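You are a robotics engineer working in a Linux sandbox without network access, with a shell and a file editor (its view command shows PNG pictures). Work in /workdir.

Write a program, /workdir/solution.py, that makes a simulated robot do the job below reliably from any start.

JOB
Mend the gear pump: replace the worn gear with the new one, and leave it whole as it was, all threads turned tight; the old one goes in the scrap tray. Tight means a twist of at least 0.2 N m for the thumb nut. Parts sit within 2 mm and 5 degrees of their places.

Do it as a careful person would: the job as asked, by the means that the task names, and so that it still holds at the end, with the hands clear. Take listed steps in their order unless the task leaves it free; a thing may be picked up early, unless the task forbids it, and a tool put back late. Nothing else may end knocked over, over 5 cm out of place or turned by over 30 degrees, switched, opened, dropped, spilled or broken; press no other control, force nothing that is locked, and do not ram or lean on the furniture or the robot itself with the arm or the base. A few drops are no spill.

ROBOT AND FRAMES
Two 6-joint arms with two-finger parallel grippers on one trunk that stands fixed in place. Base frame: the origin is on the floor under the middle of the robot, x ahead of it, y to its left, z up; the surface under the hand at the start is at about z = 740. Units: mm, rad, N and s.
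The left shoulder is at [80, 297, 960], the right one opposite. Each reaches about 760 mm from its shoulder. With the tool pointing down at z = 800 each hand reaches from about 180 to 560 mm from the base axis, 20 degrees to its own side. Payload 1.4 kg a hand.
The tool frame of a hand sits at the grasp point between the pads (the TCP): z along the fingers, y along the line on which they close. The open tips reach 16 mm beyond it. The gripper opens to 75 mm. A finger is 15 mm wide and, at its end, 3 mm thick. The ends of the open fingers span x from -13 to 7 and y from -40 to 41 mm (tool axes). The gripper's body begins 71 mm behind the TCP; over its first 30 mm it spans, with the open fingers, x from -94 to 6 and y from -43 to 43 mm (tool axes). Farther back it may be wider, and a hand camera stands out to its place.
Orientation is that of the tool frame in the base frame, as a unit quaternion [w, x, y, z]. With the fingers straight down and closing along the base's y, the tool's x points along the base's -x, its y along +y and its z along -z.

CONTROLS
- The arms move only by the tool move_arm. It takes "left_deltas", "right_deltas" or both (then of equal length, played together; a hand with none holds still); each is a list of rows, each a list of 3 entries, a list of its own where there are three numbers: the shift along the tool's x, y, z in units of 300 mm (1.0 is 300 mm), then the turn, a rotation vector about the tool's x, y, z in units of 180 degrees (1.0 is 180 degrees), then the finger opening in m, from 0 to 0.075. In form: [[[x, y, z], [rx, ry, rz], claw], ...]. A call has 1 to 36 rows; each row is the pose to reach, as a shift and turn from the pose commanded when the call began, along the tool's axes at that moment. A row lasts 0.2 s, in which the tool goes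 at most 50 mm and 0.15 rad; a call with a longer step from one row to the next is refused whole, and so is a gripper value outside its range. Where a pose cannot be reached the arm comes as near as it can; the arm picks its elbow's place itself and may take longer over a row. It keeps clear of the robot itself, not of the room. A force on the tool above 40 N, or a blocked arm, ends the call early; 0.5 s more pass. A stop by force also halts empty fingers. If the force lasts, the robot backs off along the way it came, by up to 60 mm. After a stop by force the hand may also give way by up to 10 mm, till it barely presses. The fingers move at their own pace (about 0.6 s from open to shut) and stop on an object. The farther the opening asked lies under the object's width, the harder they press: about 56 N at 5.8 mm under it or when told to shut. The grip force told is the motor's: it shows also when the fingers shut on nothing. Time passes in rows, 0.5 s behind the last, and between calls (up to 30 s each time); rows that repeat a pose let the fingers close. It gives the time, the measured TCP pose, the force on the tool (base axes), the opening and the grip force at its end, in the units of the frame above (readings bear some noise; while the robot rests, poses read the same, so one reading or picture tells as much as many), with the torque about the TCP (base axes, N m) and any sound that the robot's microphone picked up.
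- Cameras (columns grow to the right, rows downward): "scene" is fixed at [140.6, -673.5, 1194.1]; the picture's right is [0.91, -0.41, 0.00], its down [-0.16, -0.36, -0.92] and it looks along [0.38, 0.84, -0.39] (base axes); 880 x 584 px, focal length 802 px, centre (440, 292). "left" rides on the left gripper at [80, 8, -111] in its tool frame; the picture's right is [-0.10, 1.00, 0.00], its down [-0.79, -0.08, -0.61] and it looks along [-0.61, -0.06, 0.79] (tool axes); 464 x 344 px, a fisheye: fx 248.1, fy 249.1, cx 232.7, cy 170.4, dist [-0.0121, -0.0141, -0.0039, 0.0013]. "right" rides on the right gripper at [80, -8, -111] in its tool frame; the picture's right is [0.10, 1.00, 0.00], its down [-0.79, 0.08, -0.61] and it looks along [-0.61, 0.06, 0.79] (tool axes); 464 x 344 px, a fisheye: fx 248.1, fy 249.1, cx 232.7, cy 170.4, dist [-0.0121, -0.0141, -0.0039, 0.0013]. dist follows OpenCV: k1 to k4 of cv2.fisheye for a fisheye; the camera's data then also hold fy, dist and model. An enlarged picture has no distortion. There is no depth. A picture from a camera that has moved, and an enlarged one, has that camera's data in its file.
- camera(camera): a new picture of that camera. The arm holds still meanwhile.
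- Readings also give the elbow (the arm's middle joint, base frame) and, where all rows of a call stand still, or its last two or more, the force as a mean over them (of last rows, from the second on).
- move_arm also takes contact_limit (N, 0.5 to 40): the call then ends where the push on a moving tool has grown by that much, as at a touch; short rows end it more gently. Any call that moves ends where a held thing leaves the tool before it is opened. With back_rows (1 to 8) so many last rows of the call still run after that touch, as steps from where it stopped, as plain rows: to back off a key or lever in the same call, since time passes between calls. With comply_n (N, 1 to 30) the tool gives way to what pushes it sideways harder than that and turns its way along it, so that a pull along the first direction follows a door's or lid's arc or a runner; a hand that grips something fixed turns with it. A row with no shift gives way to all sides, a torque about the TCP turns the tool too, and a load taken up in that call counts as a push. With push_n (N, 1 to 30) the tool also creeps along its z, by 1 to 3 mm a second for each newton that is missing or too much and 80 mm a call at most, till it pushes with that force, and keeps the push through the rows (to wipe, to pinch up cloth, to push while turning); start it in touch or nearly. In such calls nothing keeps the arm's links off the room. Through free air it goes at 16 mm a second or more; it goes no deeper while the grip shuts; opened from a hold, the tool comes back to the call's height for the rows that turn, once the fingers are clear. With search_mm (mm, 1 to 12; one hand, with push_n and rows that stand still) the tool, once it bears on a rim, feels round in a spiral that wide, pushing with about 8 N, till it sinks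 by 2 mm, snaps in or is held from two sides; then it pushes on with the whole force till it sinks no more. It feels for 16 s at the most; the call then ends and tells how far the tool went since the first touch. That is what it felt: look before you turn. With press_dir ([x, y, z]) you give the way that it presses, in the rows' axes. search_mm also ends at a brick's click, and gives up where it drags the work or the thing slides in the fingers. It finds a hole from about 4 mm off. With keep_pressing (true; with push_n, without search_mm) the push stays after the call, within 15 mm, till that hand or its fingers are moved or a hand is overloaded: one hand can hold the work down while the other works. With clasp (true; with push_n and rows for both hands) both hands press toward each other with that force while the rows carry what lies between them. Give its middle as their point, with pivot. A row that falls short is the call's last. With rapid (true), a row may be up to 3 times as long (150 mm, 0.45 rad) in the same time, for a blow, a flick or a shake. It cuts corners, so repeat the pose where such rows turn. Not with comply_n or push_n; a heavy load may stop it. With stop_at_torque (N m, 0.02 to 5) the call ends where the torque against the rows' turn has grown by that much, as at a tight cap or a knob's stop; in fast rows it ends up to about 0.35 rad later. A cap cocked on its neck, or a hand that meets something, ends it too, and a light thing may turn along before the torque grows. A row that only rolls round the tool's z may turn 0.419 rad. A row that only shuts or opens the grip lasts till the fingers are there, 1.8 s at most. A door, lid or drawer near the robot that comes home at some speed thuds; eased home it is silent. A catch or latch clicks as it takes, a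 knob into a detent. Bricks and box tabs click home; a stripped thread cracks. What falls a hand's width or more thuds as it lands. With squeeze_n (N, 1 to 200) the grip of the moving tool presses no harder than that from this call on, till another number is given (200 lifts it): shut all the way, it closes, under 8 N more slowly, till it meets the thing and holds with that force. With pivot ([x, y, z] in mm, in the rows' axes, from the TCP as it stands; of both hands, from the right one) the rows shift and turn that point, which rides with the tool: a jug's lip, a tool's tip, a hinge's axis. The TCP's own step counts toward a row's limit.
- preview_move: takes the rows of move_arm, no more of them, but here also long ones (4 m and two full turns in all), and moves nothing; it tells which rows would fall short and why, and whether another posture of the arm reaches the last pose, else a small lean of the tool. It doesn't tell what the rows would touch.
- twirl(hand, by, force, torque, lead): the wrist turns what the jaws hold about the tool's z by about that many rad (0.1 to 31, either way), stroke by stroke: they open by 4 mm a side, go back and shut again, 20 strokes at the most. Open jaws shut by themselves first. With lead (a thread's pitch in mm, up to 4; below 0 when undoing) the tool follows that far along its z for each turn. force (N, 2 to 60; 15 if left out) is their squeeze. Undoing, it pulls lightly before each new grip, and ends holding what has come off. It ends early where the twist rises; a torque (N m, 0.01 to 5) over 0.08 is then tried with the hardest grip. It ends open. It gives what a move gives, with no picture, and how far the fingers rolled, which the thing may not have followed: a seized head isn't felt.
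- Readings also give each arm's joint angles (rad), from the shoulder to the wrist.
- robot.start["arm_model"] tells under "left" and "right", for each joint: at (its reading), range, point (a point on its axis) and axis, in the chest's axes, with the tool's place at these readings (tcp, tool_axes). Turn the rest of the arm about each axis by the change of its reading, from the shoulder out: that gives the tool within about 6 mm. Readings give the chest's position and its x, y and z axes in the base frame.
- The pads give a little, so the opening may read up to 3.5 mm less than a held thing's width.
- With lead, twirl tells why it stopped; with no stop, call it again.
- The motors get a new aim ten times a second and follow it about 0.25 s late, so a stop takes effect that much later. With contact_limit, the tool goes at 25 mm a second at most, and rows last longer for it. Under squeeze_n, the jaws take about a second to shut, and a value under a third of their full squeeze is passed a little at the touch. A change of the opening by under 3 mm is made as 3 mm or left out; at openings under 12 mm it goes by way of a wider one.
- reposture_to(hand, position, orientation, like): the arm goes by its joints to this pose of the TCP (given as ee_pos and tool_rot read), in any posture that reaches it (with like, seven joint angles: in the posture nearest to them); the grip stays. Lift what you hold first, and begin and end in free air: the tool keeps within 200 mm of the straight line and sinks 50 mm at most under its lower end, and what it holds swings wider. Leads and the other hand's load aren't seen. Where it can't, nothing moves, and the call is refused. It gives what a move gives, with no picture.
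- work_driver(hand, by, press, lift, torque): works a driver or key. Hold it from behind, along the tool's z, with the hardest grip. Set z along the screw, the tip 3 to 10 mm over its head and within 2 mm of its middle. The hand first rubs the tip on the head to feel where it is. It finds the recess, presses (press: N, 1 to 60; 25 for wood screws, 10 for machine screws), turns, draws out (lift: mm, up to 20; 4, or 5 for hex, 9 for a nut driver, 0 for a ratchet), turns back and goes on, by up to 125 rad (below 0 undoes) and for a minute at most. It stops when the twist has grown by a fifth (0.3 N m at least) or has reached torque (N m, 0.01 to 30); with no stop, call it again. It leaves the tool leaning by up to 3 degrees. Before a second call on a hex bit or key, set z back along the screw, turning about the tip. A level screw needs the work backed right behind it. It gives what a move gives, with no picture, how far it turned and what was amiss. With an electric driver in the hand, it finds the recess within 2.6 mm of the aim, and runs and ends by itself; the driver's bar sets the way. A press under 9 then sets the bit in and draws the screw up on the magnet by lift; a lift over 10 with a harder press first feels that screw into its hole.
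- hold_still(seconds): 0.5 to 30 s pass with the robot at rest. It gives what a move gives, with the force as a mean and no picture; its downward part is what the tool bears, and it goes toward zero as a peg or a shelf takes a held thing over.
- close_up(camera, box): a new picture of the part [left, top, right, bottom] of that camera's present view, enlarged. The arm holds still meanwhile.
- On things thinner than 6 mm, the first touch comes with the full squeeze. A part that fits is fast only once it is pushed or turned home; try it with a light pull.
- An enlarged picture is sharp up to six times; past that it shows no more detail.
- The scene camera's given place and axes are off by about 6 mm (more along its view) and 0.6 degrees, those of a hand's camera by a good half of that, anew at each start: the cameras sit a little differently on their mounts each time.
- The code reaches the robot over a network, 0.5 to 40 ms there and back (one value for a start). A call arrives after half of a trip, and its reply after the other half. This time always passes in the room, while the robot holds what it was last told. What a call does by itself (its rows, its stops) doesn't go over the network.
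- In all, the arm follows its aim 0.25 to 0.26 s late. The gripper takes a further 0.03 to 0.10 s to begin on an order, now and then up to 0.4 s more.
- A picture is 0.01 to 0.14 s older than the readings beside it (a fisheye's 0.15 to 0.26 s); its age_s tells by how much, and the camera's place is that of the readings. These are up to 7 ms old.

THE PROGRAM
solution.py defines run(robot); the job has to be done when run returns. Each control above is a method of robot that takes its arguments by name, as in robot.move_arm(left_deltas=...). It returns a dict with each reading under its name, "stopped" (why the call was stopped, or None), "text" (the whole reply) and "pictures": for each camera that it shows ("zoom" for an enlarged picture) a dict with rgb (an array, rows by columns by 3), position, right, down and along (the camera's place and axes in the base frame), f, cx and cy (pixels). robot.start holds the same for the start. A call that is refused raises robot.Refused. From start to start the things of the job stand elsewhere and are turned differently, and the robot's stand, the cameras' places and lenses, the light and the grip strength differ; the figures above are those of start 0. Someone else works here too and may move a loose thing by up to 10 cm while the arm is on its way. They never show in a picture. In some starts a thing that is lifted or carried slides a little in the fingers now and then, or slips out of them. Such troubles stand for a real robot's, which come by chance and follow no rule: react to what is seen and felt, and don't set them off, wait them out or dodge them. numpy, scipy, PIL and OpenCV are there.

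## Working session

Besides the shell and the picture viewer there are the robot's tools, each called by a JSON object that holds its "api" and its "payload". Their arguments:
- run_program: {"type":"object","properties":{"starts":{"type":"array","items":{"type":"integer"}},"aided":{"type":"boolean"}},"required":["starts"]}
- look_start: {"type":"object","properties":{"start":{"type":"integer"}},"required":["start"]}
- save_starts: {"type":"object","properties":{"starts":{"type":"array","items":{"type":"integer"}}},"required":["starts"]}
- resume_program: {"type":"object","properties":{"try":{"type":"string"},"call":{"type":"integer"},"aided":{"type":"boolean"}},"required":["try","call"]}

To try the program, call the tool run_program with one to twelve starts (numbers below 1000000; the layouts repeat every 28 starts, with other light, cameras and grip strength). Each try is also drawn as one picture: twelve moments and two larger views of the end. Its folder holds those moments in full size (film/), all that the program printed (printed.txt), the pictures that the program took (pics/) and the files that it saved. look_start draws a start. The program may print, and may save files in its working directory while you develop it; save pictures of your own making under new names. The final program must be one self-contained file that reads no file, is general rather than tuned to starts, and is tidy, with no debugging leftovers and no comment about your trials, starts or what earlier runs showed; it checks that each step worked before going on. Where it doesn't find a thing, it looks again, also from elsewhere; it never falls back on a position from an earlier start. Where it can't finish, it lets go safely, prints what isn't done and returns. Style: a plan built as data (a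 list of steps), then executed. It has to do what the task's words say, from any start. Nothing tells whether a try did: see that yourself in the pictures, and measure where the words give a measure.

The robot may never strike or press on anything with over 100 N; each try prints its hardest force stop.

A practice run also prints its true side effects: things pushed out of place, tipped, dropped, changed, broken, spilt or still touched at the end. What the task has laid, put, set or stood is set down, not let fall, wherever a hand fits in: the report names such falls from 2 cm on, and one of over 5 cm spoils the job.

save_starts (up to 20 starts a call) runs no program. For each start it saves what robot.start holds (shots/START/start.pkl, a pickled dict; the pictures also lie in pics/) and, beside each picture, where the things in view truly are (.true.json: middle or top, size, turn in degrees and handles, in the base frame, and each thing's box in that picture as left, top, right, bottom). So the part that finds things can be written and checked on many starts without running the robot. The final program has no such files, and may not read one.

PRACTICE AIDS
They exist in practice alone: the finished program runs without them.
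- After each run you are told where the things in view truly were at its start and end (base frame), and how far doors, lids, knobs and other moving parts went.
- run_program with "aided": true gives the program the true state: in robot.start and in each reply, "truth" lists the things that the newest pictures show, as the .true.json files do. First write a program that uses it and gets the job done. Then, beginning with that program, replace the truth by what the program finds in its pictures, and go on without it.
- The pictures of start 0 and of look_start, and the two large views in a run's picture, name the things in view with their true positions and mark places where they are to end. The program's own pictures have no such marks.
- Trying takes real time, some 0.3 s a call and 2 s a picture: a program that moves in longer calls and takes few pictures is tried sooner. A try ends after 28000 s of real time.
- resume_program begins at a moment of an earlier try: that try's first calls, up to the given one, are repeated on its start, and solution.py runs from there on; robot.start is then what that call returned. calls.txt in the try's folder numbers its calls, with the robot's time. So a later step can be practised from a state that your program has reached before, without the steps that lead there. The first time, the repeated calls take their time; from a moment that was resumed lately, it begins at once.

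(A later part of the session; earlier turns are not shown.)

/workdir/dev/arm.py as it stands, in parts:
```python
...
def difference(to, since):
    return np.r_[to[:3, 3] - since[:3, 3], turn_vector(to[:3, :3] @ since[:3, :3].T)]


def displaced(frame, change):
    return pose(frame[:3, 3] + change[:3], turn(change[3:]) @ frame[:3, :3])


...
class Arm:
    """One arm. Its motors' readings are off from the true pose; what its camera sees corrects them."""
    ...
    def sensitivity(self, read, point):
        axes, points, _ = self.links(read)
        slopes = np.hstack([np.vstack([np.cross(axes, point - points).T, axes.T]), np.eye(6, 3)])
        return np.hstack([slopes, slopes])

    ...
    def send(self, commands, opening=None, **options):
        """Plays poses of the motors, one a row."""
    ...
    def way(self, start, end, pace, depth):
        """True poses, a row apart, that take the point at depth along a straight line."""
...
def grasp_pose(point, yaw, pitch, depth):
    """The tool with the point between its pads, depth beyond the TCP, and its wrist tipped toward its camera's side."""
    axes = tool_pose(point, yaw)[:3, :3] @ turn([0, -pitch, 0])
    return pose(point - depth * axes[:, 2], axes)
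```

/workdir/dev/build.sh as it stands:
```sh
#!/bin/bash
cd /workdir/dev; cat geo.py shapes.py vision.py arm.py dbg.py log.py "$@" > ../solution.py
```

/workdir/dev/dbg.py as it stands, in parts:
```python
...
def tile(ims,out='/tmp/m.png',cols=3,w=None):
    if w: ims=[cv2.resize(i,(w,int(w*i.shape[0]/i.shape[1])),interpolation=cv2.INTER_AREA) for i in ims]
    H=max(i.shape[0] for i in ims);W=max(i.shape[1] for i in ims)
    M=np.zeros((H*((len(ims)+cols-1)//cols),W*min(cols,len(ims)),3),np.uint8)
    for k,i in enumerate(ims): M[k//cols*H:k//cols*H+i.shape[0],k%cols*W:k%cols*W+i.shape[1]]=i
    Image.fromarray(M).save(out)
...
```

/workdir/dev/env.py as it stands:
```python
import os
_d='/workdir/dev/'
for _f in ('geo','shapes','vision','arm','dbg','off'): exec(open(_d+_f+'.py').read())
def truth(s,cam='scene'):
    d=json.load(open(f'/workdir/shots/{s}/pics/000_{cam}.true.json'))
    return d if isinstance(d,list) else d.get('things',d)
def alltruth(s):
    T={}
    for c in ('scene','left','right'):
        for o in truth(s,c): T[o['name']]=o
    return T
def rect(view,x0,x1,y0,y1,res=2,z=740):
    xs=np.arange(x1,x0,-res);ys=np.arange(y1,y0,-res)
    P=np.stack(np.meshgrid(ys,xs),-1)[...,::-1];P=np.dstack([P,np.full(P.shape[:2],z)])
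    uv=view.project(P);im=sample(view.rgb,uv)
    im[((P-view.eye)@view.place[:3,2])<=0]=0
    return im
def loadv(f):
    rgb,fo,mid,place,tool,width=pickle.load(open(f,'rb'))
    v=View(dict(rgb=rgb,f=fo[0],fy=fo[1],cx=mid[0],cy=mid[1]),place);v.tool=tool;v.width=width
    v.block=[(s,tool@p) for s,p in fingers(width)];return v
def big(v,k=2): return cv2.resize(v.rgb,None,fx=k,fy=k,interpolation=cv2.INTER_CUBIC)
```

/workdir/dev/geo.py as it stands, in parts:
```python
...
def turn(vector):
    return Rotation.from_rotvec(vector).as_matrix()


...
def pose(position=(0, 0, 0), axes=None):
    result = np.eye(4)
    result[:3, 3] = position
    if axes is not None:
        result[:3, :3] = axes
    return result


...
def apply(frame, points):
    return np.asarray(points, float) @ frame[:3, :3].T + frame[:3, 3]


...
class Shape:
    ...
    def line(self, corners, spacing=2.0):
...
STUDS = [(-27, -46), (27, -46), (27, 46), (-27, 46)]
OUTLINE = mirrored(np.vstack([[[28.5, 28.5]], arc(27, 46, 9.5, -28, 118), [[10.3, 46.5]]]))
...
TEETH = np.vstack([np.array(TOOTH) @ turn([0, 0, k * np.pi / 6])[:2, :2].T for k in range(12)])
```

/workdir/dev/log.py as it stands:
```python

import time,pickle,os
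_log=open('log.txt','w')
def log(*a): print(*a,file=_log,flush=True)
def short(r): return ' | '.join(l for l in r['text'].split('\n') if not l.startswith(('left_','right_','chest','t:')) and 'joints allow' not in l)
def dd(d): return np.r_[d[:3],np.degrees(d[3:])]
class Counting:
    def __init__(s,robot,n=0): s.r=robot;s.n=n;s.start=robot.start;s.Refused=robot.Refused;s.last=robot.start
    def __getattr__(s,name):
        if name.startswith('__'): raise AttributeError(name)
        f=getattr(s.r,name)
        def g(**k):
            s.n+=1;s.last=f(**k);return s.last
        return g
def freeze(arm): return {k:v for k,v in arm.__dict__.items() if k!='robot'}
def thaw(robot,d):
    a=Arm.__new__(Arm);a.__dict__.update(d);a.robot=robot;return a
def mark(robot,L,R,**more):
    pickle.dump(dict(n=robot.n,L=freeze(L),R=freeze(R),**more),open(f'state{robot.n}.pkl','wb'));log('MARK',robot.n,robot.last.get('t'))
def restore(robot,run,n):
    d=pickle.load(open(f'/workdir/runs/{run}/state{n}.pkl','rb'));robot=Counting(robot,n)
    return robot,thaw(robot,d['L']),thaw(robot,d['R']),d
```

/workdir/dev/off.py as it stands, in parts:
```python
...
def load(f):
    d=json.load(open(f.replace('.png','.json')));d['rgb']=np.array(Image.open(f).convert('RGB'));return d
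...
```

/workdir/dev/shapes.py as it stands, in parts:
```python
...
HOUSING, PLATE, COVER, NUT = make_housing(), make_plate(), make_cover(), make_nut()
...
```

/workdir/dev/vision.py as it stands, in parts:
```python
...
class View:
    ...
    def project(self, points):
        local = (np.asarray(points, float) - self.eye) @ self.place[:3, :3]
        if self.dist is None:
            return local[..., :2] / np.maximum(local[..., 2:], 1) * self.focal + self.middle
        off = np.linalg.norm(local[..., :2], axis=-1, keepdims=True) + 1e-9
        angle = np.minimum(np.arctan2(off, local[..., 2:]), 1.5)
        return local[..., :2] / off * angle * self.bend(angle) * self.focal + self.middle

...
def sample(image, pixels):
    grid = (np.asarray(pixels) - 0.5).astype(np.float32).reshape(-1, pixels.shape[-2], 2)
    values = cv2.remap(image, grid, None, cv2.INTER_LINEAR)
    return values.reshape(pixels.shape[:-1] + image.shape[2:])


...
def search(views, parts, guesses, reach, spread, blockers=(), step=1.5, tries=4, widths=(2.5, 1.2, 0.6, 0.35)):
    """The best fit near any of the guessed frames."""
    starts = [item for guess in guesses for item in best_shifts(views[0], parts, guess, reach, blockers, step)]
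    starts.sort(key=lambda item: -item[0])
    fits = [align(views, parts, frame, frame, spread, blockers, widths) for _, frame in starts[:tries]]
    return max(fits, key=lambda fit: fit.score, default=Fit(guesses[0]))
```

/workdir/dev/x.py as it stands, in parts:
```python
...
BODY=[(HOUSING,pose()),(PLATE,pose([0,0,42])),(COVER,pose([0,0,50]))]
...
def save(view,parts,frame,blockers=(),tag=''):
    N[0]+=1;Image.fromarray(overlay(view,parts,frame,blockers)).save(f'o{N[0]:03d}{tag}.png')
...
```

```bash
cd /workdir; cut -c1-500 runs/012_start0/log.txt; cat > /tmp/a.py <<'E'
exec(open('/workdir/dev/env.py').read())
class Rb: start=pickle.load(open('/workdir/shots/0/start.pkl','rb'))
L=Arm(Rb,'left')
for s in (0,14):
  D=pickle.load(open(f'/workdir/runs/012_start{s}/D.pkl','rb'))
  for tag,c,r,F,T,q,st in D[:50 if s==0 else 25]:
    S=L.sensitivity(r,r[:3,3])[:,:6];g=difference(c,r);dq=np.linalg.solve(S,g);tau=S.T@np.r_[F/1000,T]
    print(f'{tag:6s}',np.r_[g[:3],np.degrees(g[3:])].round(1),F,T,'dq',np.degrees(dq).round(1),'tau',tau.round(2),str(st)[:25] if st else '')
E
python3 /tmp/a.py
```

```text
stops so far: 2, the hardest at 44 N
stops so far: 2, the hardest at 44 N
stops so far: 3, the hardest at 44 N | stopped in row 1 (left hand): the force on the tool changed by as much as was asked; the commanded pose now lies on the row's line, as far along as the tool got
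stops so far: 3, the hardest at 44 N
stops so far: 3, the hardest at 44 N | stopped in row 1 (left hand): the force on the tool changed by as much as was asked; the commanded pose now lies on the row's line, as far along as the tool got
stops so far: 3, the hardest at 44 N
free   [ 0.2  0.1 -2.3 -0.3  0.  -0.5] [ 0.8 -1.   0.5] [0.05 0.06 0.03] dq [ 0.1  0.4  0.1 -0.3 -0.4  0.6] tau [-0.34 -0.13 -0.19 -0.05 -0.13 -0.06] 
free   [ 2.1  0.8 -1.  -0.1  0.  -0.2] [-1.7 -1.5  0.6] [0.03 0.04 0.  ] dq [-0.   0.7 -0.6  0.1 -0.1  0.2] tau [-0.17  0.16  0.77  0.57 -0.04 -0.06] 
free   [ 0.4 -0.3  1.1  0.4 -0.4  0.1] [1.1 0.9 0. ] [ 0.    0.03 -0.02] dq [-0.2 -0.5  0.4 -0.4  0.2 -0.2] tau [ 0.06 -0.17 -0.53 -0.31  0.06  0.06] 
free   [ 0.3 -0.1  0.8  0.6 -0.2 -0.6] [0.7 1.5 0. ] [-0.05  0.03  0.02] dq [-0.3 -0.4  0.4 -0.3  0.3  0.4] tau [ 0.32 -0.14 -0.47 -0.26  0.15  0.04] 
free   [ 0.8  0.6  0.  -0.1  0.1  0.4] [-1.4 -0.8  0.5] [-0.02 -0.05  0.01] dq [ 0.1  0.3 -0.4  0.2 -0.  -0.3] tau [-0.02  0.06  0.51  0.36 -0.06 -0.04] 
free   [-0.4  0.1  0.5 -0.  -0.8 -0.4] [2.4 1.2 1. ] [-0.01  0.08  0.07] dq [ 0.3 -0.7  0.8 -0.7 -0.5  0.6] tau [ 0.09 -0.56 -1.22 -0.59  0.05 -0.02] 
free   [-0.2  1.2 -0.3  0.3 -0.1 -0.2] [ 0.2 -0.2 -0.4] [-0.03 -0.01 -0.02] dq [ 0.1  0.   0.1 -0.3  0.1  0.3] tau [-0.1   0.1   0.04 -0.01 -0.08  0.  ] 
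press  [-0.6  0.4 -1.3  0.1 -0.1 -0.2] [ 0.2 -0.1  0.4] [-0.01  0.08  0.01] dq [ 0.1  0.1  0.3 -0.5  0.   0.3] tau [-0.04 -0.06 -0.05  0.04 -0.   -0.02] 
press  [-0.6  0.4 -8.8  0.1 -0.1 -0.2] [-1.7 -2.  10.3] [-0.01  0.03 -0.02] dq [ 0.1  1.6  0.6 -2.3  0.   0.3] tau [-0.33 -2.33 -0.64  0.44 -0.18 -0.07] 
press  [ -1.    0.7 -16.1   0.1  -0.1  -0.2] [-6.1 -3.2 19.3] [ 0.    0.01 -0.08] dq [ 0.2  3.   0.9 -4.   0.   0.4] tau [-0.15 -3.92 -0.19  1.36 -0.06 -0.06] 
press  [ -0.9   0.2 -15.5   0.3  -0.2  -0.3] [-7.3 -3.9 29.7] [ 0.    0.06 -0.07] dq [ 0.   2.8  1.1 -4.1  0.1  0.4] tau [-0.16 -6.47 -1.26  1.59 -0.06 -0.11] 
press  [ -1.1   1.1 -16.8  -4.6  -3.4  -2.2] [1.2 0.3 4. ] [0.01 0.1  0.05] dq [ 3.4  1.9  2.4 -5.8 -6.6  4.3] tau [-0.02 -1.26 -1.12 -0.26  0.09 -0.01] stopped in row 3 (left ha
press  [ -1.1   2.6 -16.2  -5.7  -0.4  -0.6] [-1.4 -0.2 15. ] [-0.07  0.13  0.07] dq [ 3.8  4.  -1.3 -0.8 -6.4  2.8] tau [ 0.19 -3.7  -1.83  0.1   0.3  -0.01] 
press  [ -0.9   3.  -15.4  -6.2  -0.5   0.7] [-5.4 -0.6 26.6] [-0.13  0.15  0.07] dq [ 4.1  3.9 -1.6 -0.4 -6.7  1.7] tau [ 0.6  -6.05 -2.04  0.77  0.68  0.01] 
press  [  3.4   5.1 -21.6  -6.3  -1.3   0.6] [-7.1 -5.3 33.9] [0.03 0.09 0.04] dq [ 4.3  5.5 -2.1 -2.1 -7.   2.3] tau [-0.45 -7.43 -1.58  1.72  0.27 -0.16] 
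press  [  4.9  -1.5 -25.1  -7.4  -2.6   0.9] [-1.3  0.2  4.4] [0.07 0.11 0.01] dq [ 4.1  5.6 -0.6 -4.7 -8.4  0.8] tau [ 0.23 -0.89 -0.18  0.22  0.31  0.05] stopped in row 4 (left ha
free   [  4.    6.  -18.8  -6.9  -2.5   1.2] [-1.   0.6 -1.7] [-0.01 -0.07 -0.03] dq [ 5.1  4.  -0.5 -3.4 -8.   2.1] tau [0.25 0.51 0.58 0.14 0.08 0.04] 
limit  [  3.5   2.3 -21.8  -7.1  -2.    1. ] [0.8 0.4 1.1] [-0.04  0.01 -0.02] dq [ 4.5  5.  -1.2 -3.1 -7.9  1.5] tau [-0.02 -0.45 -0.56 -0.22 -0.01  0.04] 
null   [  3.6   2.3 -21.7  -7.1  -2.    1. ] [ 0.7 -0.3  1.1] [-0.03  0.03  0.04] dq [ 4.5  5.  -1.2 -3.1 -7.9  1.5] tau [-0.13 -0.37 -0.39 -0.12 -0.08 -0.05] 
free   [  2.7   5.7 -18.   -6.9  -2.4   1.2] [ 0.2  0.7 -1. ] [-0.01 -0.04 -0.05] dq [ 5.1  3.7 -0.4 -3.2 -8.   2.1] tau [ 0.11  0.16 -0.02 -0.12  0.04  0.07] 
free   [  0.7   3.7 -22.8  -7.1  -1.8   0.9] [ 0.9 -0.1  0.3] [-0.02 -0.01 -0.01] dq [ 4.9  4.7 -0.2 -3.6 -8.   2. ] tau [-0.15 -0.23 -0.4  -0.2  -0.09  0.  ] 
push   [-2.   2.3  4.3 -7.  -2.2  1.1] [-3.2 -1.4  5.1] [-0.03 -0.05 -0.04] dq [ 4.8 -1.3 -0.6  2.2 -8.   1.8] tau [-0.01 -0.73  0.65  0.71  0.05 -0.01] 
null   [ 0.1 -0.3  0.  -0.   0.   0. ] [-2.4 -1.5  5.5] [ 0.   -0.05  0.  ] dq [-0.1 -0.   0.   0.   0.  -0.1] tau [-0.09 -1.    0.26  0.52  0.03 -0.04] 
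free   [ 1.1  0.   6.4  0.  -0.6 -0.3] [ 0.  -0.6 -0.8] [ 0.05 -0.03  0.06] dq [ 0.  -1.4  0.1  0.8 -0.3  0.3] tau [-0.1   0.22  0.21  0.03 -0.05 -0.07] 
free   [-2.1 -0.9  6.3 -0.1 -0.5 -0.4] [ 0.4 -1.2 -0.7] [ 0.   -0.04  0.02] dq [ 0.2 -1.5  0.2  0.9 -0.4  0.5] tau [-0.35  0.18  0.19  0.01 -0.22 -0.07] 
free   [-0.8 -1.   3.6  0.2  0.4 -0.1] [-2.3 -0.9  0.3] [ 0.   -0.01 -0.05] dq [-0.2 -0.3 -0.4  1.   0.3 -0.1] tau [-0.02  0.15  0.78  0.59  0.    0.14] 
free   [-3.2 -1.   1.1 -0.6  0.4 -0. ] [ 1.  -0.5  0.7] [ 0.   -0.01  0.05] dq [ 0.2 -0.2  0.1  0.8 -0.4  0.2] tau [-0.27 -0.36 -0.42 -0.18 -0.16 -0.1 ] 
free   [-0.3 -1.6  3.6 -0.1  0.2  0.1] [-2.3  0.2 -0.4] [-0.02 -0.02 -0.02] dq [-0.2 -0.4 -0.3  1.   0.  -0.3] tau [0.41 0.47 0.85 0.49 0.15 0.11] 
free   [-2.3 -0.8  4.6 -0.3 -0.3 -0.2] [ 1.8  1.2 -0.3] [0.03 0.04 0.02] dq [ 0.2 -1.2  0.6  0.3 -0.5  0.4] tau [ 0.14 -0.18 -0.72 -0.49  0.11 -0.07] 
free   [-1.5 -1.1  5.6 -0.2 -0.5  0.1] [ 2.1  0.6 -1. ] [ 0.03  0.02 -0.03] dq [ 0.1 -1.3  0.5  0.4 -0.4 -0.1] tau [-0.13  0.05 -0.58 -0.48 -0.01 -0.04] 
free   [-1.3 -1.1  3.6  0.  -0.   0.1] [-3.   0.1  0.1] [-0.03 -0.02 -0.03] dq [-0.1 -0.7  0.2  0.5  0.  -0.2] tau [0.47 0.38 0.99 0.66 0.18 0.16] 
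free   [-3.7 -3.3  1.2 -0.5  0.3 -0.3] [0.  0.3 1.4] [0.01 0.07 0.  ] dq [-0.1 -0.7  0.8  0.2 -0.3  0.2] tau [ 0.1  -0.46 -0.27  0.02  0.09  0.02] 
press  [-3.3 -4.2  0.  -0.5  0.2 -0.5] [0.6 0.2 1.2] [0.03 0.   0.02] dq [-0.2 -0.5  0.9 -0.1 -0.5  0.3] tau [-0.   -0.56 -0.51 -0.18  0.02 -0.04] stopped in row 3 (left ha
press  [-2.9 -4.9 -9.2 -0.5  0.3 -0.3] [-0.9  0.4  6.1] [-0.04  0.07  0.06] dq [-0.4  0.9  1.2 -1.6 -0.3 -0.1] tau [ 0.33 -1.95 -0.85  0.18  0.13 -0.  ] 
press  [ -3.1  -4.6 -16.8  -0.5   0.2  -0.2] [-2.3 -1.  10.1] [-0.03  0.08  0.09] dq [-0.3  2.   1.5 -3.  -0.3 -0.2] tau [ 0.09 -2.98 -0.86  0.59  0.03  0.03] 
press  [ -3.3  -4.4 -15.9  -0.5   0.2  -0.1] [-4.2 -2.4 16.9] [-0.06  0.05  0.06] dq [-0.3  1.9  1.4 -2.9 -0.3 -0.2] tau [-0.13 -4.94 -1.25  1.07 -0.1   0.13] 
press  [ -5.2  -4.4 -15.1   0.8  -3.    8. ] [-5.  -1.8 21.8] [-0.11  0.09  0.01] dq [ 0.1 -0.7  5.8 -6.3  0.4 -8.1] tau [ 0.14 -6.55 -1.83  1.46  0.04  0.26] 
press  [ -4.9  -5.1 -14.5   0.4  -2.3   6.8] [-4.5 -1.5 30.4] [-0.19  0.14 -0.1 ] dq [-0.  -0.2  4.8 -5.2  0.2 -7. ] tau [ 0.06 -9.65 -3.66  1.32  0.01  0.36] 
press  [ -2.8  -2.7 -18.2   0.6  -2.7   5.7] [-5.6 -3.4 36.8] [-0.15  0.16  0.1 ] dq [ 0.1  0.6  4.6 -6.8  0.3 -5.8] tau [ -0.22 -11.46  -4.17   1.43  -0.16   0.15] 
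press  [  3.4  -4.  -21.7   0.8  -3.9   7.4] [-8.5 -3.2 35.1] [-0.17  0.03 -0.11] dq [-0.2  1.1  4.4 -7.5 -0.1 -7.9] tau [  0.06 -10.44  -2.66   2.45   0.03   0.56] 
press  [ -2.4  -4.7 -21.7   0.1  -3.    6.6] [-6.8 -3.5 38.6] [-0.15  0.17  0.  ] dq [-0.   1.1  4.7 -7.  -0.2 -6.8] tau [ -0.17 -11.84  -4.02   1.71  -0.02   0.34] 
free   [-3.9 -5.  19.2 -0.5 -1.   4.7] [-2.7 -1.3  9.1] [-0.03  0.06  0.  ] dq [-0.  -3.9  1.4  3.  -0.3 -5. ] tau [-0.04 -2.56 -0.47  0.73  0.    0.13] 
limit  [-3.6 -5.2  0.  -0.5 -1.1  4.6] [ 4.4  1.8 -1.2] [-0.06  0.04 -0.05] dq [-0.1 -1.2  2.2 -0.7 -0.3 -4.9] tau [-0.1  -0.47 -1.67 -1.1  -0.07 -0.12] stopped in row 1 (left ha
null   [-4.6 -4.9  0.4 -0.6 -1.   4.7] [-0.2 -0.7  0.7] [-0.02  0.04 -0.02] dq [ 0.  -1.2  2.1 -0.4 -0.3 -4.9] tau [-0.23 -0.11  0.1   0.15 -0.1   0.03] 
free   [-3.4 -3.4  6.1 -0.3 -1.3  4.7] [-0.9 -0.4 -2.2] [ 0.   -0.04 -0.03] dq [ 0.1 -2.1  1.9  0.2 -0.2 -4.8] tau [-0.03  0.93  0.8   0.22 -0.03  0.05] 
free   [-8.2 -6.  -2.7 -0.8 -0.4  4.5] [-0.3  0.2  0.8] [-0.03 -0.01 -0.01] dq [ 0.1 -1.   2.6 -0.5 -0.3 -4.6] tau [ 0.11 -0.25 -0.08  0.04  0.02  0.02] 
push   [-6.7 -6.6  4.1 -0.6 -0.6  4.6] [-3.6 -2.1  7.4] [-0.01 -0.03  0.02] dq [-0.1 -2.   2.4  0.4 -0.2 -5. ] tau [-0.16 -1.83  0.22  0.92 -0.08  0.12] 
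null   [ 0.  0.  0. -0.  0. -0.] [-3.2 -3.1  7.2] [ 0.06 -0.05  0.04] dq [ 0.  0. -0. -0. -0.  0.] tau [-0.55 -1.8   0.23  0.89 -0.21  0.07] 
free   [ 2.7 -1.9 16.5  0.3 -1.   0.1] [ 2.3  0.6 -1.5] [ 0.02  0.03 -0.02] dq [-0.4 -2.8  0.1  1.8 -0.  -0.5] tau [-0.16  0.07 -0.66 -0.55 -0.04 -0.07] 
free   [ 2.7 -3.5 15.   0.1 -0.5 -0.3] [-0.4 -0.6 -0.4] [ 0.02 -0.03 -0.02] dq [-0.6 -1.6 -1.4  2.6 -0.1 -0.4] tau [-0.16  0.18  0.27  0.12 -0.06  0.03] 
free   [ 0.2  0.3 -3.4 -0.1  0.   0.1] [ 1.3 -0.7  0.5] [0.   0.06 0.04] dq [ 0.1  0.5  0.3 -0.7 -0.1 -0. ] tau [-0.31 -0.17 -0.38 -0.17 -0.17 -0.07] 
free   [ 3.2  2.8  0.4 -0.2 -0.1  0. ] [-1.  -2.6  0.8] [0.06 0.03 0.03] dq [ 0.3  0.8 -1.2  0.5 -0.2  0.2] tau [-0.53  0.08  0.68  0.53 -0.24 -0.14] 
free   [ 0.3  0.7  2.1  0.5 -0.3 -0. ] [ 2.   1.4 -0.7] [-0.05  0.02 -0.02] dq [-0.1 -0.6  0.2 -0.1  0.4  0. ] tau [ 0.07 -0.11 -0.78 -0.54  0.01  0.06] 
free   [ 0.7  0.6  1.9  0.6 -0.2 -0.6] [ 1.3  1.  -0.2] [-0.09  0.04  0.  ] dq [-0.2 -0.5  0.1 -0.   0.3  0.5] tau [ 0.09 -0.11 -0.54 -0.31 -0.01  0.02] 
free   [ 0.8  1.3  0.2 -0.1  0.2  0.3] [-1.5 -0.4 -0.3] [ 0.02 -0.03  0.  ] dq [ 0.2  0.4 -0.6  0.4  0.  -0.1] tau [ 0.09  0.27  0.63  0.34  0.05 -0.01] 
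free   [-0.8  0.6  0.9 -0.2 -0.4 -0.2] [ 1.8  1.6 -0.6] [0.02 0.05 0.04] dq [ 0.4 -0.4  0.3 -0.  -0.4  0.5] tau [ 0.22 -0.16 -0.79 -0.52  0.16  0.03] 
free   [ 1.   2.9 -0.6  0.6  0.2 -0.2] [-1.1 -1.3  0.2] [-0.07  0.02  0.02] dq [ 0.1  0.4 -0.4 -0.1  0.5  0.4] tau [-0.18  0.29  0.69  0.43 -0.16 -0.09] 
press  [-1.4  1.9 -2.9  0.4  0.3 -0.1] [-0.8 -1.1  2.1] [-0.02  0.03 -0.01] dq [ 0.2  0.6  0.1 -0.5  0.4  0.4] tau [-0.2  -0.3   0.21  0.29 -0.12 -0.04] 
press  [ -1.6   1.7 -10.4   0.4   0.3  -0.2] [-1.7 -1.  10.6] [-0.03  0.09 -0.03] dq [ 0.2  2.   0.5 -2.4  0.4  0.5] tau [-0.08 -2.44 -0.85  0.38 -0.04 -0.03] 
press  [ -1.4   1.4 -17.5   0.5   0.2  -0.2] [-5.4 -1.9 19.3] [-0.04  0.06 -0.1 ] dq [ 0.1  3.3  0.9 -4.3  0.4  0.4] tau [ 0.09 -4.11 -0.69  1.13  0.05 -0.  ] 
press  [ -1.2   1.1 -16.8   0.5   0.2  -0.3] [-7.8 -3.4 28.7] [-0.05  0.14 -0.04] dq [-0.   3.2  0.9 -4.1  0.4  0.4] tau [ 0.06 -6.06 -0.94  1.73  0.02 -0.13] 
press  [ -1.2   3.6 -18.7  -3.7  -3.6  -2.1] [ 1.2 -0.1  2.7] [0.05 0.14 0.07] dq [ 3.4  2.1  2.9 -7.  -5.8  4.4] tau [-0.11 -0.85 -0.81 -0.18  0.05 -0.05] stopped in row 3 (left ha
press  [ -1.1   5.3 -18.2  -4.8  -0.8  -0.6] [-1.2 -0.4 17.8] [-0.1   0.14  0.04] dq [ 3.8  4.2 -0.7 -2.3 -5.7  3.1] tau [ 0.08 -4.46 -2.34  0.07  0.23 -0.  ] 
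press  [ -1.3   5.7 -17.3  -5.8  -0.9   0.9] [-3.6 -1.9 28.1] [-0.21  0.29  0.05] dq [ 4.5  4.1 -1.1 -1.7 -6.4  2. ] tau [-0.01 -6.54 -2.68  0.66  0.33 -0.03] 
press  [  2.9   7.7 -23.   -5.7  -1.5   0.7] [-6.2 -3.9 33.5] [-0.06  0.18  0.09] dq [ 4.5  5.6 -1.6 -3.2 -6.5  2.5] tau [-0.16 -7.48 -2.01  1.58  0.32 -0.18] 
press  [  3.7   1.  -27.3  -6.6  -2.7   0.9] [-1.3 -0.1  3.8] [0.   0.06 0.02] dq [ 4.2  5.8  0.1 -6.  -7.8  1.1] tau [ 0.16 -0.73 -0.06  0.25  0.16 -0.  ] stopped in row 3 (left ha
free   [  4.5   8.3 -21.3  -5.8  -2.9   1.3] [-0.4 -0.2 -0.7] [-0.03 -0.02 -0.03] dq [ 5.1  4.2  0.3 -5.1 -7.2  2.2] tau [-0.03  0.25  0.32  0.11 -0.06  0.01] 
limit  [ 3.9  4.1  0.  -6.  -2.5  1.2] [ 0.3 -0.3  0.9] [-0.04  0.03 -0.04] dq [ 4.3  0.4 -1.4  1.  -7.1  1.5] tau [-0.16 -0.23 -0.18 -0.01 -0.08  0.02] 
null   [ 3.9  4.1  0.  -6.  -2.5  1.2] [ 0.5 -0.7  1.6] [ 0.02 -0.01  0.04] dq [ 4.3  0.4 -1.4  1.  -7.1  1.5] tau [-0.21 -0.49 -0.38 -0.09 -0.09 -0.06] 
free   [ 7.4  6.5  6.3 -5.8 -3.2  1.3] [-0.3  0.3 -2.6] [ 0.01  0.02 -0.02] dq [ 4.6 -0.6 -2.   1.8 -7.2  1.7] tau [0.09 0.74 0.54 0.09 0.03 0.02] 
free   [ 3.5  3.2  1.6 -6.1 -2.6  1.3] [ 0.1 -0.5  1.3] [0.01 0.02 0.03] dq [ 4.2 -0.1 -1.2  1.2 -7.1  1.3] tau [-0.11 -0.32 -0.16  0.01 -0.03 -0.04] 
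push   [ 3.7  3.1  2.6 -6.  -2.6  1.2] [-3.  -1.7  9.6] [-0.03 -0.01  0.02] dq [ 4.2 -0.3 -1.3  1.4 -7.1  1.4] tau [-0.05 -1.91 -0.09  0.67  0.1  -0.06] 
null   [0. 0. 0. 0. 0. 0.] [-3.8 -2.9  9.6] [-0.07  0.   -0.01] dq [-0.  0. -0.  0.  0. -0.] tau [-0.29 -1.64  0.46  0.98 -0.07 -0.09] 
free   [ 2.3 -0.5  9.9 -0.2 -0.9 -0. ] [ 1.  -0.7 -1.9] [0.01 0.04 0.03] dq [ 0.1 -2.  -0.2  1.5 -0.6 -0. ] tau [-0.29  0.44  0.1  -0.09 -0.15 -0.06] 
free   [ 0.8 -0.7  9.8 -0.2 -0.6 -0.1] [-0.4 -0.2 -2. ] [0.04 0.02 0.  ] dq [ 0.1 -1.5 -0.8  1.8 -0.5  0.1] tau [-0.    0.6   0.63  0.14  0.04  0.  ] 
```

```bash
cd /workdir; cat > /tmp/a.py <<'E'
exec(open('/workdir/dev/env.py').read())
P=pose([438,230,740]);BODY=[(HOUSING,pose()),(PLATE,pose([0,0,42])),(COVER,pose([0,0,50]))]
def top(v,F,z,x0=-40,x1=40,y0=-60,y1=60,res=.1):
    xs=np.arange(x1,x0,-res);ys=np.arange(y1,y0,-res)
    W=np.stack(np.meshgrid(ys,xs),-1)[...,::-1];W=apply(F,np.dstack([W,np.full(W.shape[:2],z)]))
    im=sample(v.rgb,v.project(W)).copy()
    def pt(x,y): return (int((y1-y)/res),int((x1-x)/res))
    return im,pt
v=loadv('/workdir/runs/011_start0/v022in.pkl')
fit=search([v],BODY[:1],[P],5,[5,5,5,3,3,3],v.block);F=fit.frame;print(fit.score,F[:3,3])
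im,pt=top(v,F,42,res=.08)
for y,ph in((18,0),(-18,np.pi/12)):
    cv2.circle(im,pt(0,y),int(22/.08),(255,0,0))
    cv2.polylines(im,[np.array([pt(*(q+[0,y])) for q in TEETH@turn([0,0,ph])[:2,:2].T])],True,(0,200,0))
cv2.polylines(im,[np.array([pt(*q) for q in OUTLINE])],True,(255,0,255))
v=loadv('/workdir/runs/011_start0/v016plateparked.pkl')
fit=search([v],[(PLATE,pose())],[pose([438,455,740])],8,[5,5,3,2,2,3],v.block);F=fit.frame;print(fit.score,F[:3,3])
im2,pt=top(v,F,8,res=.08)
for y in(18,-18): cv2.circle(im2,pt(0,y),int(7/.08),(255,0,0))
for x,y in STUDS: cv2.circle(im2,pt(x,y),int(4/.08),(255,0,0))
cv2.polylines(im2,[np.array([pt(*q) for q in OUTLINE])],True,(255,0,255))
tile([im,im2],cols=1)
E
python3 /tmp/a.py
```

```text
0.6587573119337448 [439.03 229.46 738.29]
0.8102438574903079 [437.49 460.76 739.22]
```

View /tmp/m.png

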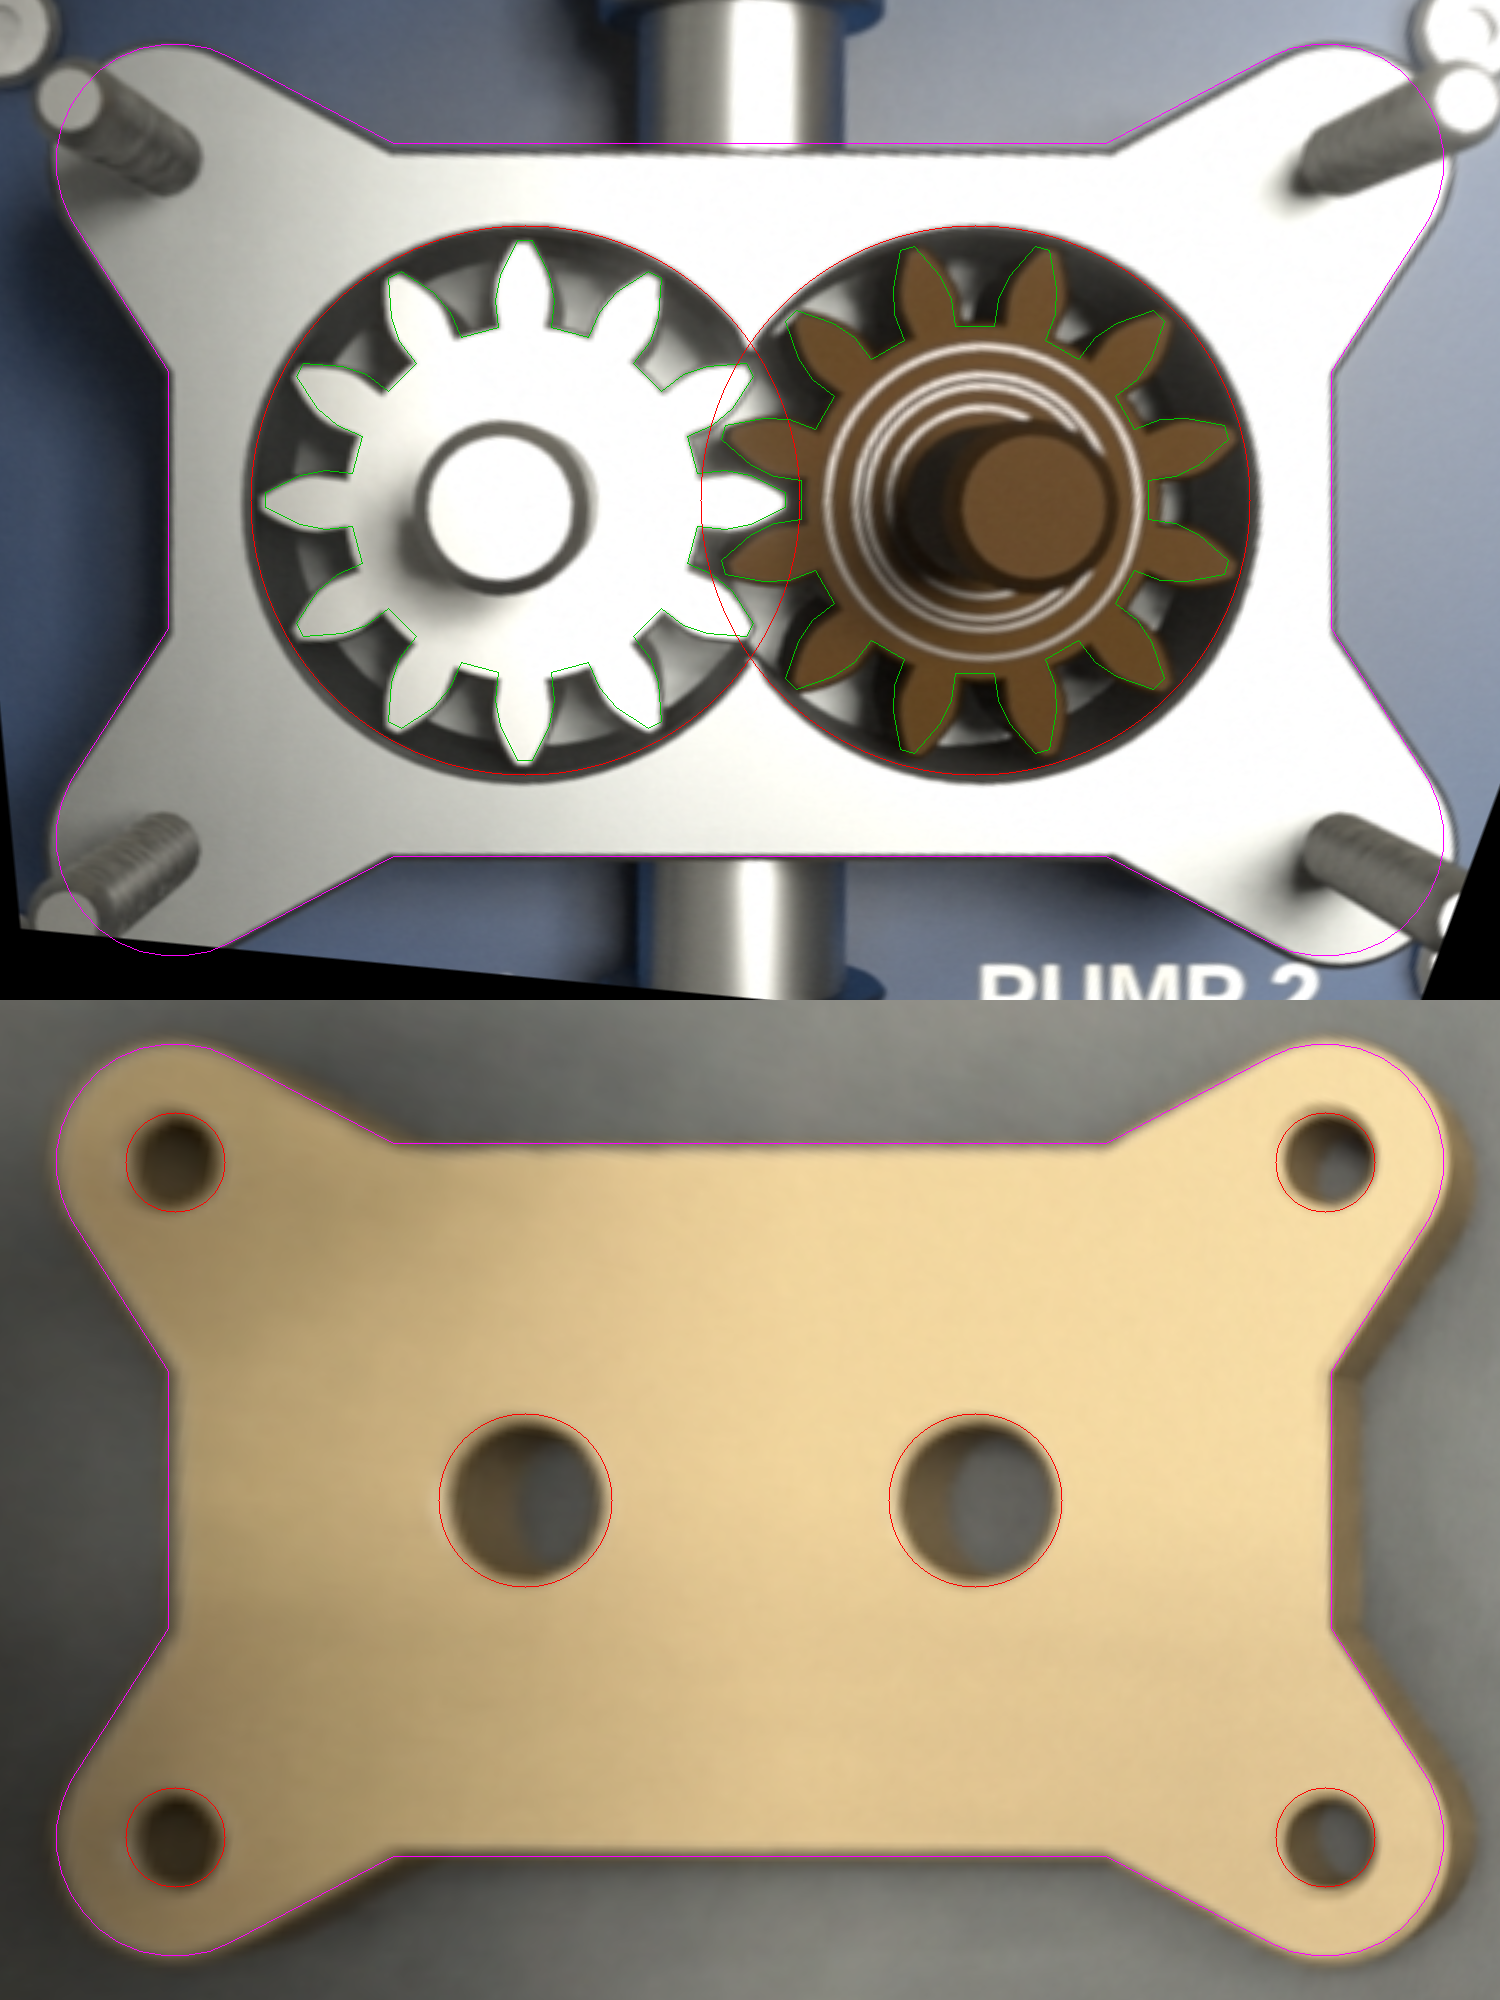

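```bash
cd /workdir; cat > /tmp/e.py <<'E'
def run(robot):
    L=Arm(robot,'left');D=[]
    for c in (grasp_pose(np.array([400,330,880.]),1.5,.26,0),grasp_pose(np.array([520,330,900.]),0,.26,0)):
        rows=L.way(L.command,c,30,0);L.send(rows+rows[-1:]*3)
        S=L.sensitivity(c,c[:3,3])[:,:6]
        for a in np.r_[np.arange(0,1.6,.2),np.arange(1.6,-1.6,-.2),np.arange(-1.6,.7,.1)]:
            r=L.send([displaced(c,S@np.radians(np.full(6,a)))]);D.append((a,np.degrees(np.linalg.solve(S,difference(L.read,c))),np.degrees(r['left_joint angles']),L.force,L.torque))
    log(r['left_ee_pos'],r['left_tool_rot'],r['left_joint angles'],r['left_force'],r['left_torque'])
    pickle.dump(D,open('D.pkl','wb'))
E
dev/build.sh x.py /tmp/e.py
```

```text
(no output)
```

{"api": "run_program", "payload": {"starts": [0,17,9], "aided": true}}

```text
start 0: the program ran to its end; ended at 73 s after 96 calls; force stops 0; side effects: none; picture: runs/013_start0/film.png
truly, at the start (base frame, mm): new gear middle [500.0, 56.0, 768.0], turned -120.0 degrees; beige wear plate middle [438.0, 230.0, 786.0], turned -90.0 degrees; pump cover middle [438.0, 230.0, 801.0], turned -90.0 degrees; thumb nut middle [411.0, 276.0, 810.0], turned -90.0 degrees; thumb nut middle [465.0, 276.0, 810.0], turned -90.0 degrees; thumb nut middle [411.0, 184.0, 810.0], turned -90.0 degrees; thumb nut middle [465.0, 184.0, 810.0], turned -90.0 degrees; scrap top [538.0, -150.0, 744.0], turned -90.0 degrees; gear holder middle [418.0, 10.0, 749.0], turned -90.0 degrees; scrap tray middle [538.0, -150.0, 754.0], turned -90.0 degrees; leaflet middle [685.0, 147.0, 873.0], turned -90.0 degrees
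truly, at the end (base frame, mm): new gear middle [500.0, 56.0, 768.0], turned -120.0 degrees; beige wear plate middle [438.0, 230.0, 786.0], turned -90.0 degrees; pump cover middle [438.0, 230.0, 801.0], turned -90.0 degrees; thumb nut middle [411.0, 276.0, 810.0], turned -90.0 degrees; thumb nut middle [465.0, 276.0, 810.0], turned -90.0 degrees; thumb nut middle [411.0, 184.0, 810.0], turned -90.0 degrees; thumb nut middle [465.0, 184.0, 810.0], turned -90.0 degrees; scrap top [538.0, -150.0, 744.0], turned -90.0 degrees; leaflet middle [685.0, 147.0, 873.0], turned -90.0 degrees; gear holder middle [418.0, 10.0, 749.0], turned -90.0 degrees; scrap tray middle [538.0, -150.0, 754.0], turned -90.0 degrees

start 17: the program crashed; ended at 0 s after 1 calls; force stops 0; side effects: none; picture: runs/013_start17/film.png
truly, at the start (base frame, mm): new gear middle [571.0, 81.0, 768.0], turned 83.0 degrees; beige wear plate middle [488.0, 230.0, 786.0], turned -90.0 degrees; pump cover middle [488.0, 230.0, 801.0], turned -90.0 degrees; thumb nut middle [461.0, 276.0, 810.0], turned -90.0 degrees; thumb nut middle [515.0, 276.0, 810.0], turned -90.0 degrees; thumb nut middle [461.0, 184.0, 810.0], turned -90.0 degrees; thumb nut middle [515.0, 184.0, 810.0], turned -90.0 degrees; scrap top [588.0, -150.0, 744.0], turned -90.0 degrees; gear holder middle [468.0, 10.0, 749.0], turned -90.0 degrees; scrap tray middle [588.0, -150.0, 754.0], turned -90.0 degrees
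truly, at the end (base frame, mm): new gear middle [571.0, 81.0, 768.0], turned 83.0 degrees; beige wear plate middle [488.0, 230.0, 786.0], turned -90.0 degrees; pump cover middle [488.0, 230.0, 801.0], turned -90.0 degrees; thumb nut middle [461.0, 276.0, 810.0], turned -90.0 degrees; thumb nut middle [515.0, 276.0, 810.0], turned -90.0 degrees; thumb nut middle [461.0, 184.0, 810.0], turned -90.0 degrees; thumb nut middle [515.0, 184.0, 810.0], turned -90.0 degrees; scrap top [588.0, -150.0, 744.0], turned -90.0 degrees; gear holder middle [468.0, 10.0, 749.0], turned -90.0 degrees; scrap tray middle [588.0, -150.0, 754.0], turned -90.0 degrees
Traceback (most recent call last):
  File "solution.py", line 686, in run
    rows=L.way(L.command,c,30,0);L.send(rows+rows[-1:]*3)
                                 ~~~~~~^^^^^^^^^^^^^^^^^^
  File "solution.py", line 518, in send
    reply = self.robot.move_arm(**{self.side + "_deltas": rows}, **options)
Refused: 0.0751 is not a number from 0 to 0.075

start 9: the program ran to its end; ended at 77 s after 96 calls; force stops 0; side effects: none; picture: runs/013_start9/film.png
truly, at the start (base frame, mm): new gear middle [384.0, -228.0, 768.0], turned 108.0 degrees; beige wear plate middle [488.0, 80.0, 786.0], turned -90.0 degrees; pump cover middle [488.0, 80.0, 801.0], turned -90.0 degrees; thumb nut middle [461.0, 126.0, 810.0], turned -90.0 degrees; thumb nut middle [515.0, 126.0, 810.0], turned -90.0 degrees; thumb nut middle [461.0, 34.0, 810.0], turned -90.0 degrees; thumb nut middle [515.0, 34.0, 810.0], turned -90.0 degrees; scrap top [575.0, -135.0, 744.0], turned 91.0 degrees; gear holder middle [468.0, -140.0, 749.0], turned -90.0 degrees; scrap tray middle [575.0, -135.0, 754.0], turned 91.0 degrees
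truly, at the end (base frame, mm): new gear middle [384.0, -228.0, 768.0], turned 108.0 degrees; beige wear plate middle [488.0, 80.0, 786.0], turned -90.0 degrees; pump cover middle [488.0, 80.0, 801.0], turned -90.0 degrees; thumb nut middle [461.0, 126.0, 810.0], turned -90.0 degrees; thumb nut middle [515.0, 126.0, 810.0], turned -90.0 degrees; thumb nut middle [461.0, 34.0, 810.0], turned -90.0 degrees; thumb nut middle [515.0, 34.0, 810.0], turned -90.0 degrees; scrap top [575.0, -135.0, 744.0], turned 91.0 degrees; gear holder middle [468.0, -140.0, 749.0], turned -90.0 degrees; scrap tray middle [575.0, -135.0, 754.0], turned 91.0 degrees
```

```bash
cd /workdir; cat runs/013_start0/log.txt; cat > /tmp/a.py <<'E'
exec(open('/workdir/dev/env.py').read())
im=np.full((6*230,6*300,3),255,np.uint8)
for r,s in enumerate((0,17,9)):
  D=pickle.load(open(f'/workdir/runs/013_start{s}/D.pkl','rb'));n=len(D)//2
  for h in (0,1):
    d=D[h*n:(h+1)*n];a=np.array([x[0] for x in d]);q=np.array([x[1] for x in d])
    dn=(q-a[:,None])[18:25].mean(0);up=(q-a[:,None])[-7:].mean(0);print(s,h,'d',(dn-up)/2,'bias',(dn+up)/2)
    for j in range(6):
        o=np.array([j*300+150,(2*r+h)*230+115]);pts=(o+np.c_[a*80,-q[:,j]*60]).astype(np.int32)
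        cv2.line(im,tuple(o+[-130,98]),tuple(o+[130,-98]),(200,200,200));cv2.polylines(im,[pts],False,(0,0,200))
        for p in pts: cv2.circle(im,tuple(p),2,(200,0,0),-1)
Image.fromarray(im).save('/tmp/m.png')
E
python3 /tmp/a.py
```

```text
[512.9, 335.5, 891.9] [0.114, 0.0, 0.993, 0.002] [-0.077, 0.709, 0.0, 1.199, 1.005, 1.557, -0.073] [-8.0, -0.8, -1.4] [-0.07, -0.06, 0.01]
0 0 d [ 0.13  0.28 -0.02  0.2   0.16  0.19] bias [-0.01  0.08  0.05  0.1  -0.08 -0.2 ]
0 1 d [ 0.12  0.31  0.12 -0.    0.27  0.08] bias [ 0.03  0.17  0.1   0.09 -0.07 -0.08]Traceback (most recent call last):
  File "/tmp/a.py", line 4, in <module>
    D=pickle.load(open(f'/workdir/runs/013_start{s}/D.pkl','rb'));n=len(D)//2
                  ~~~~^^^^^^^^^^^^^^^^^^^^^^^^^^^^^^^^^^^^^^^^^^
FileNotFoundError: [Errno 2] No such file or directory: '/workdir/runs/013_start17/D.pkl'
```

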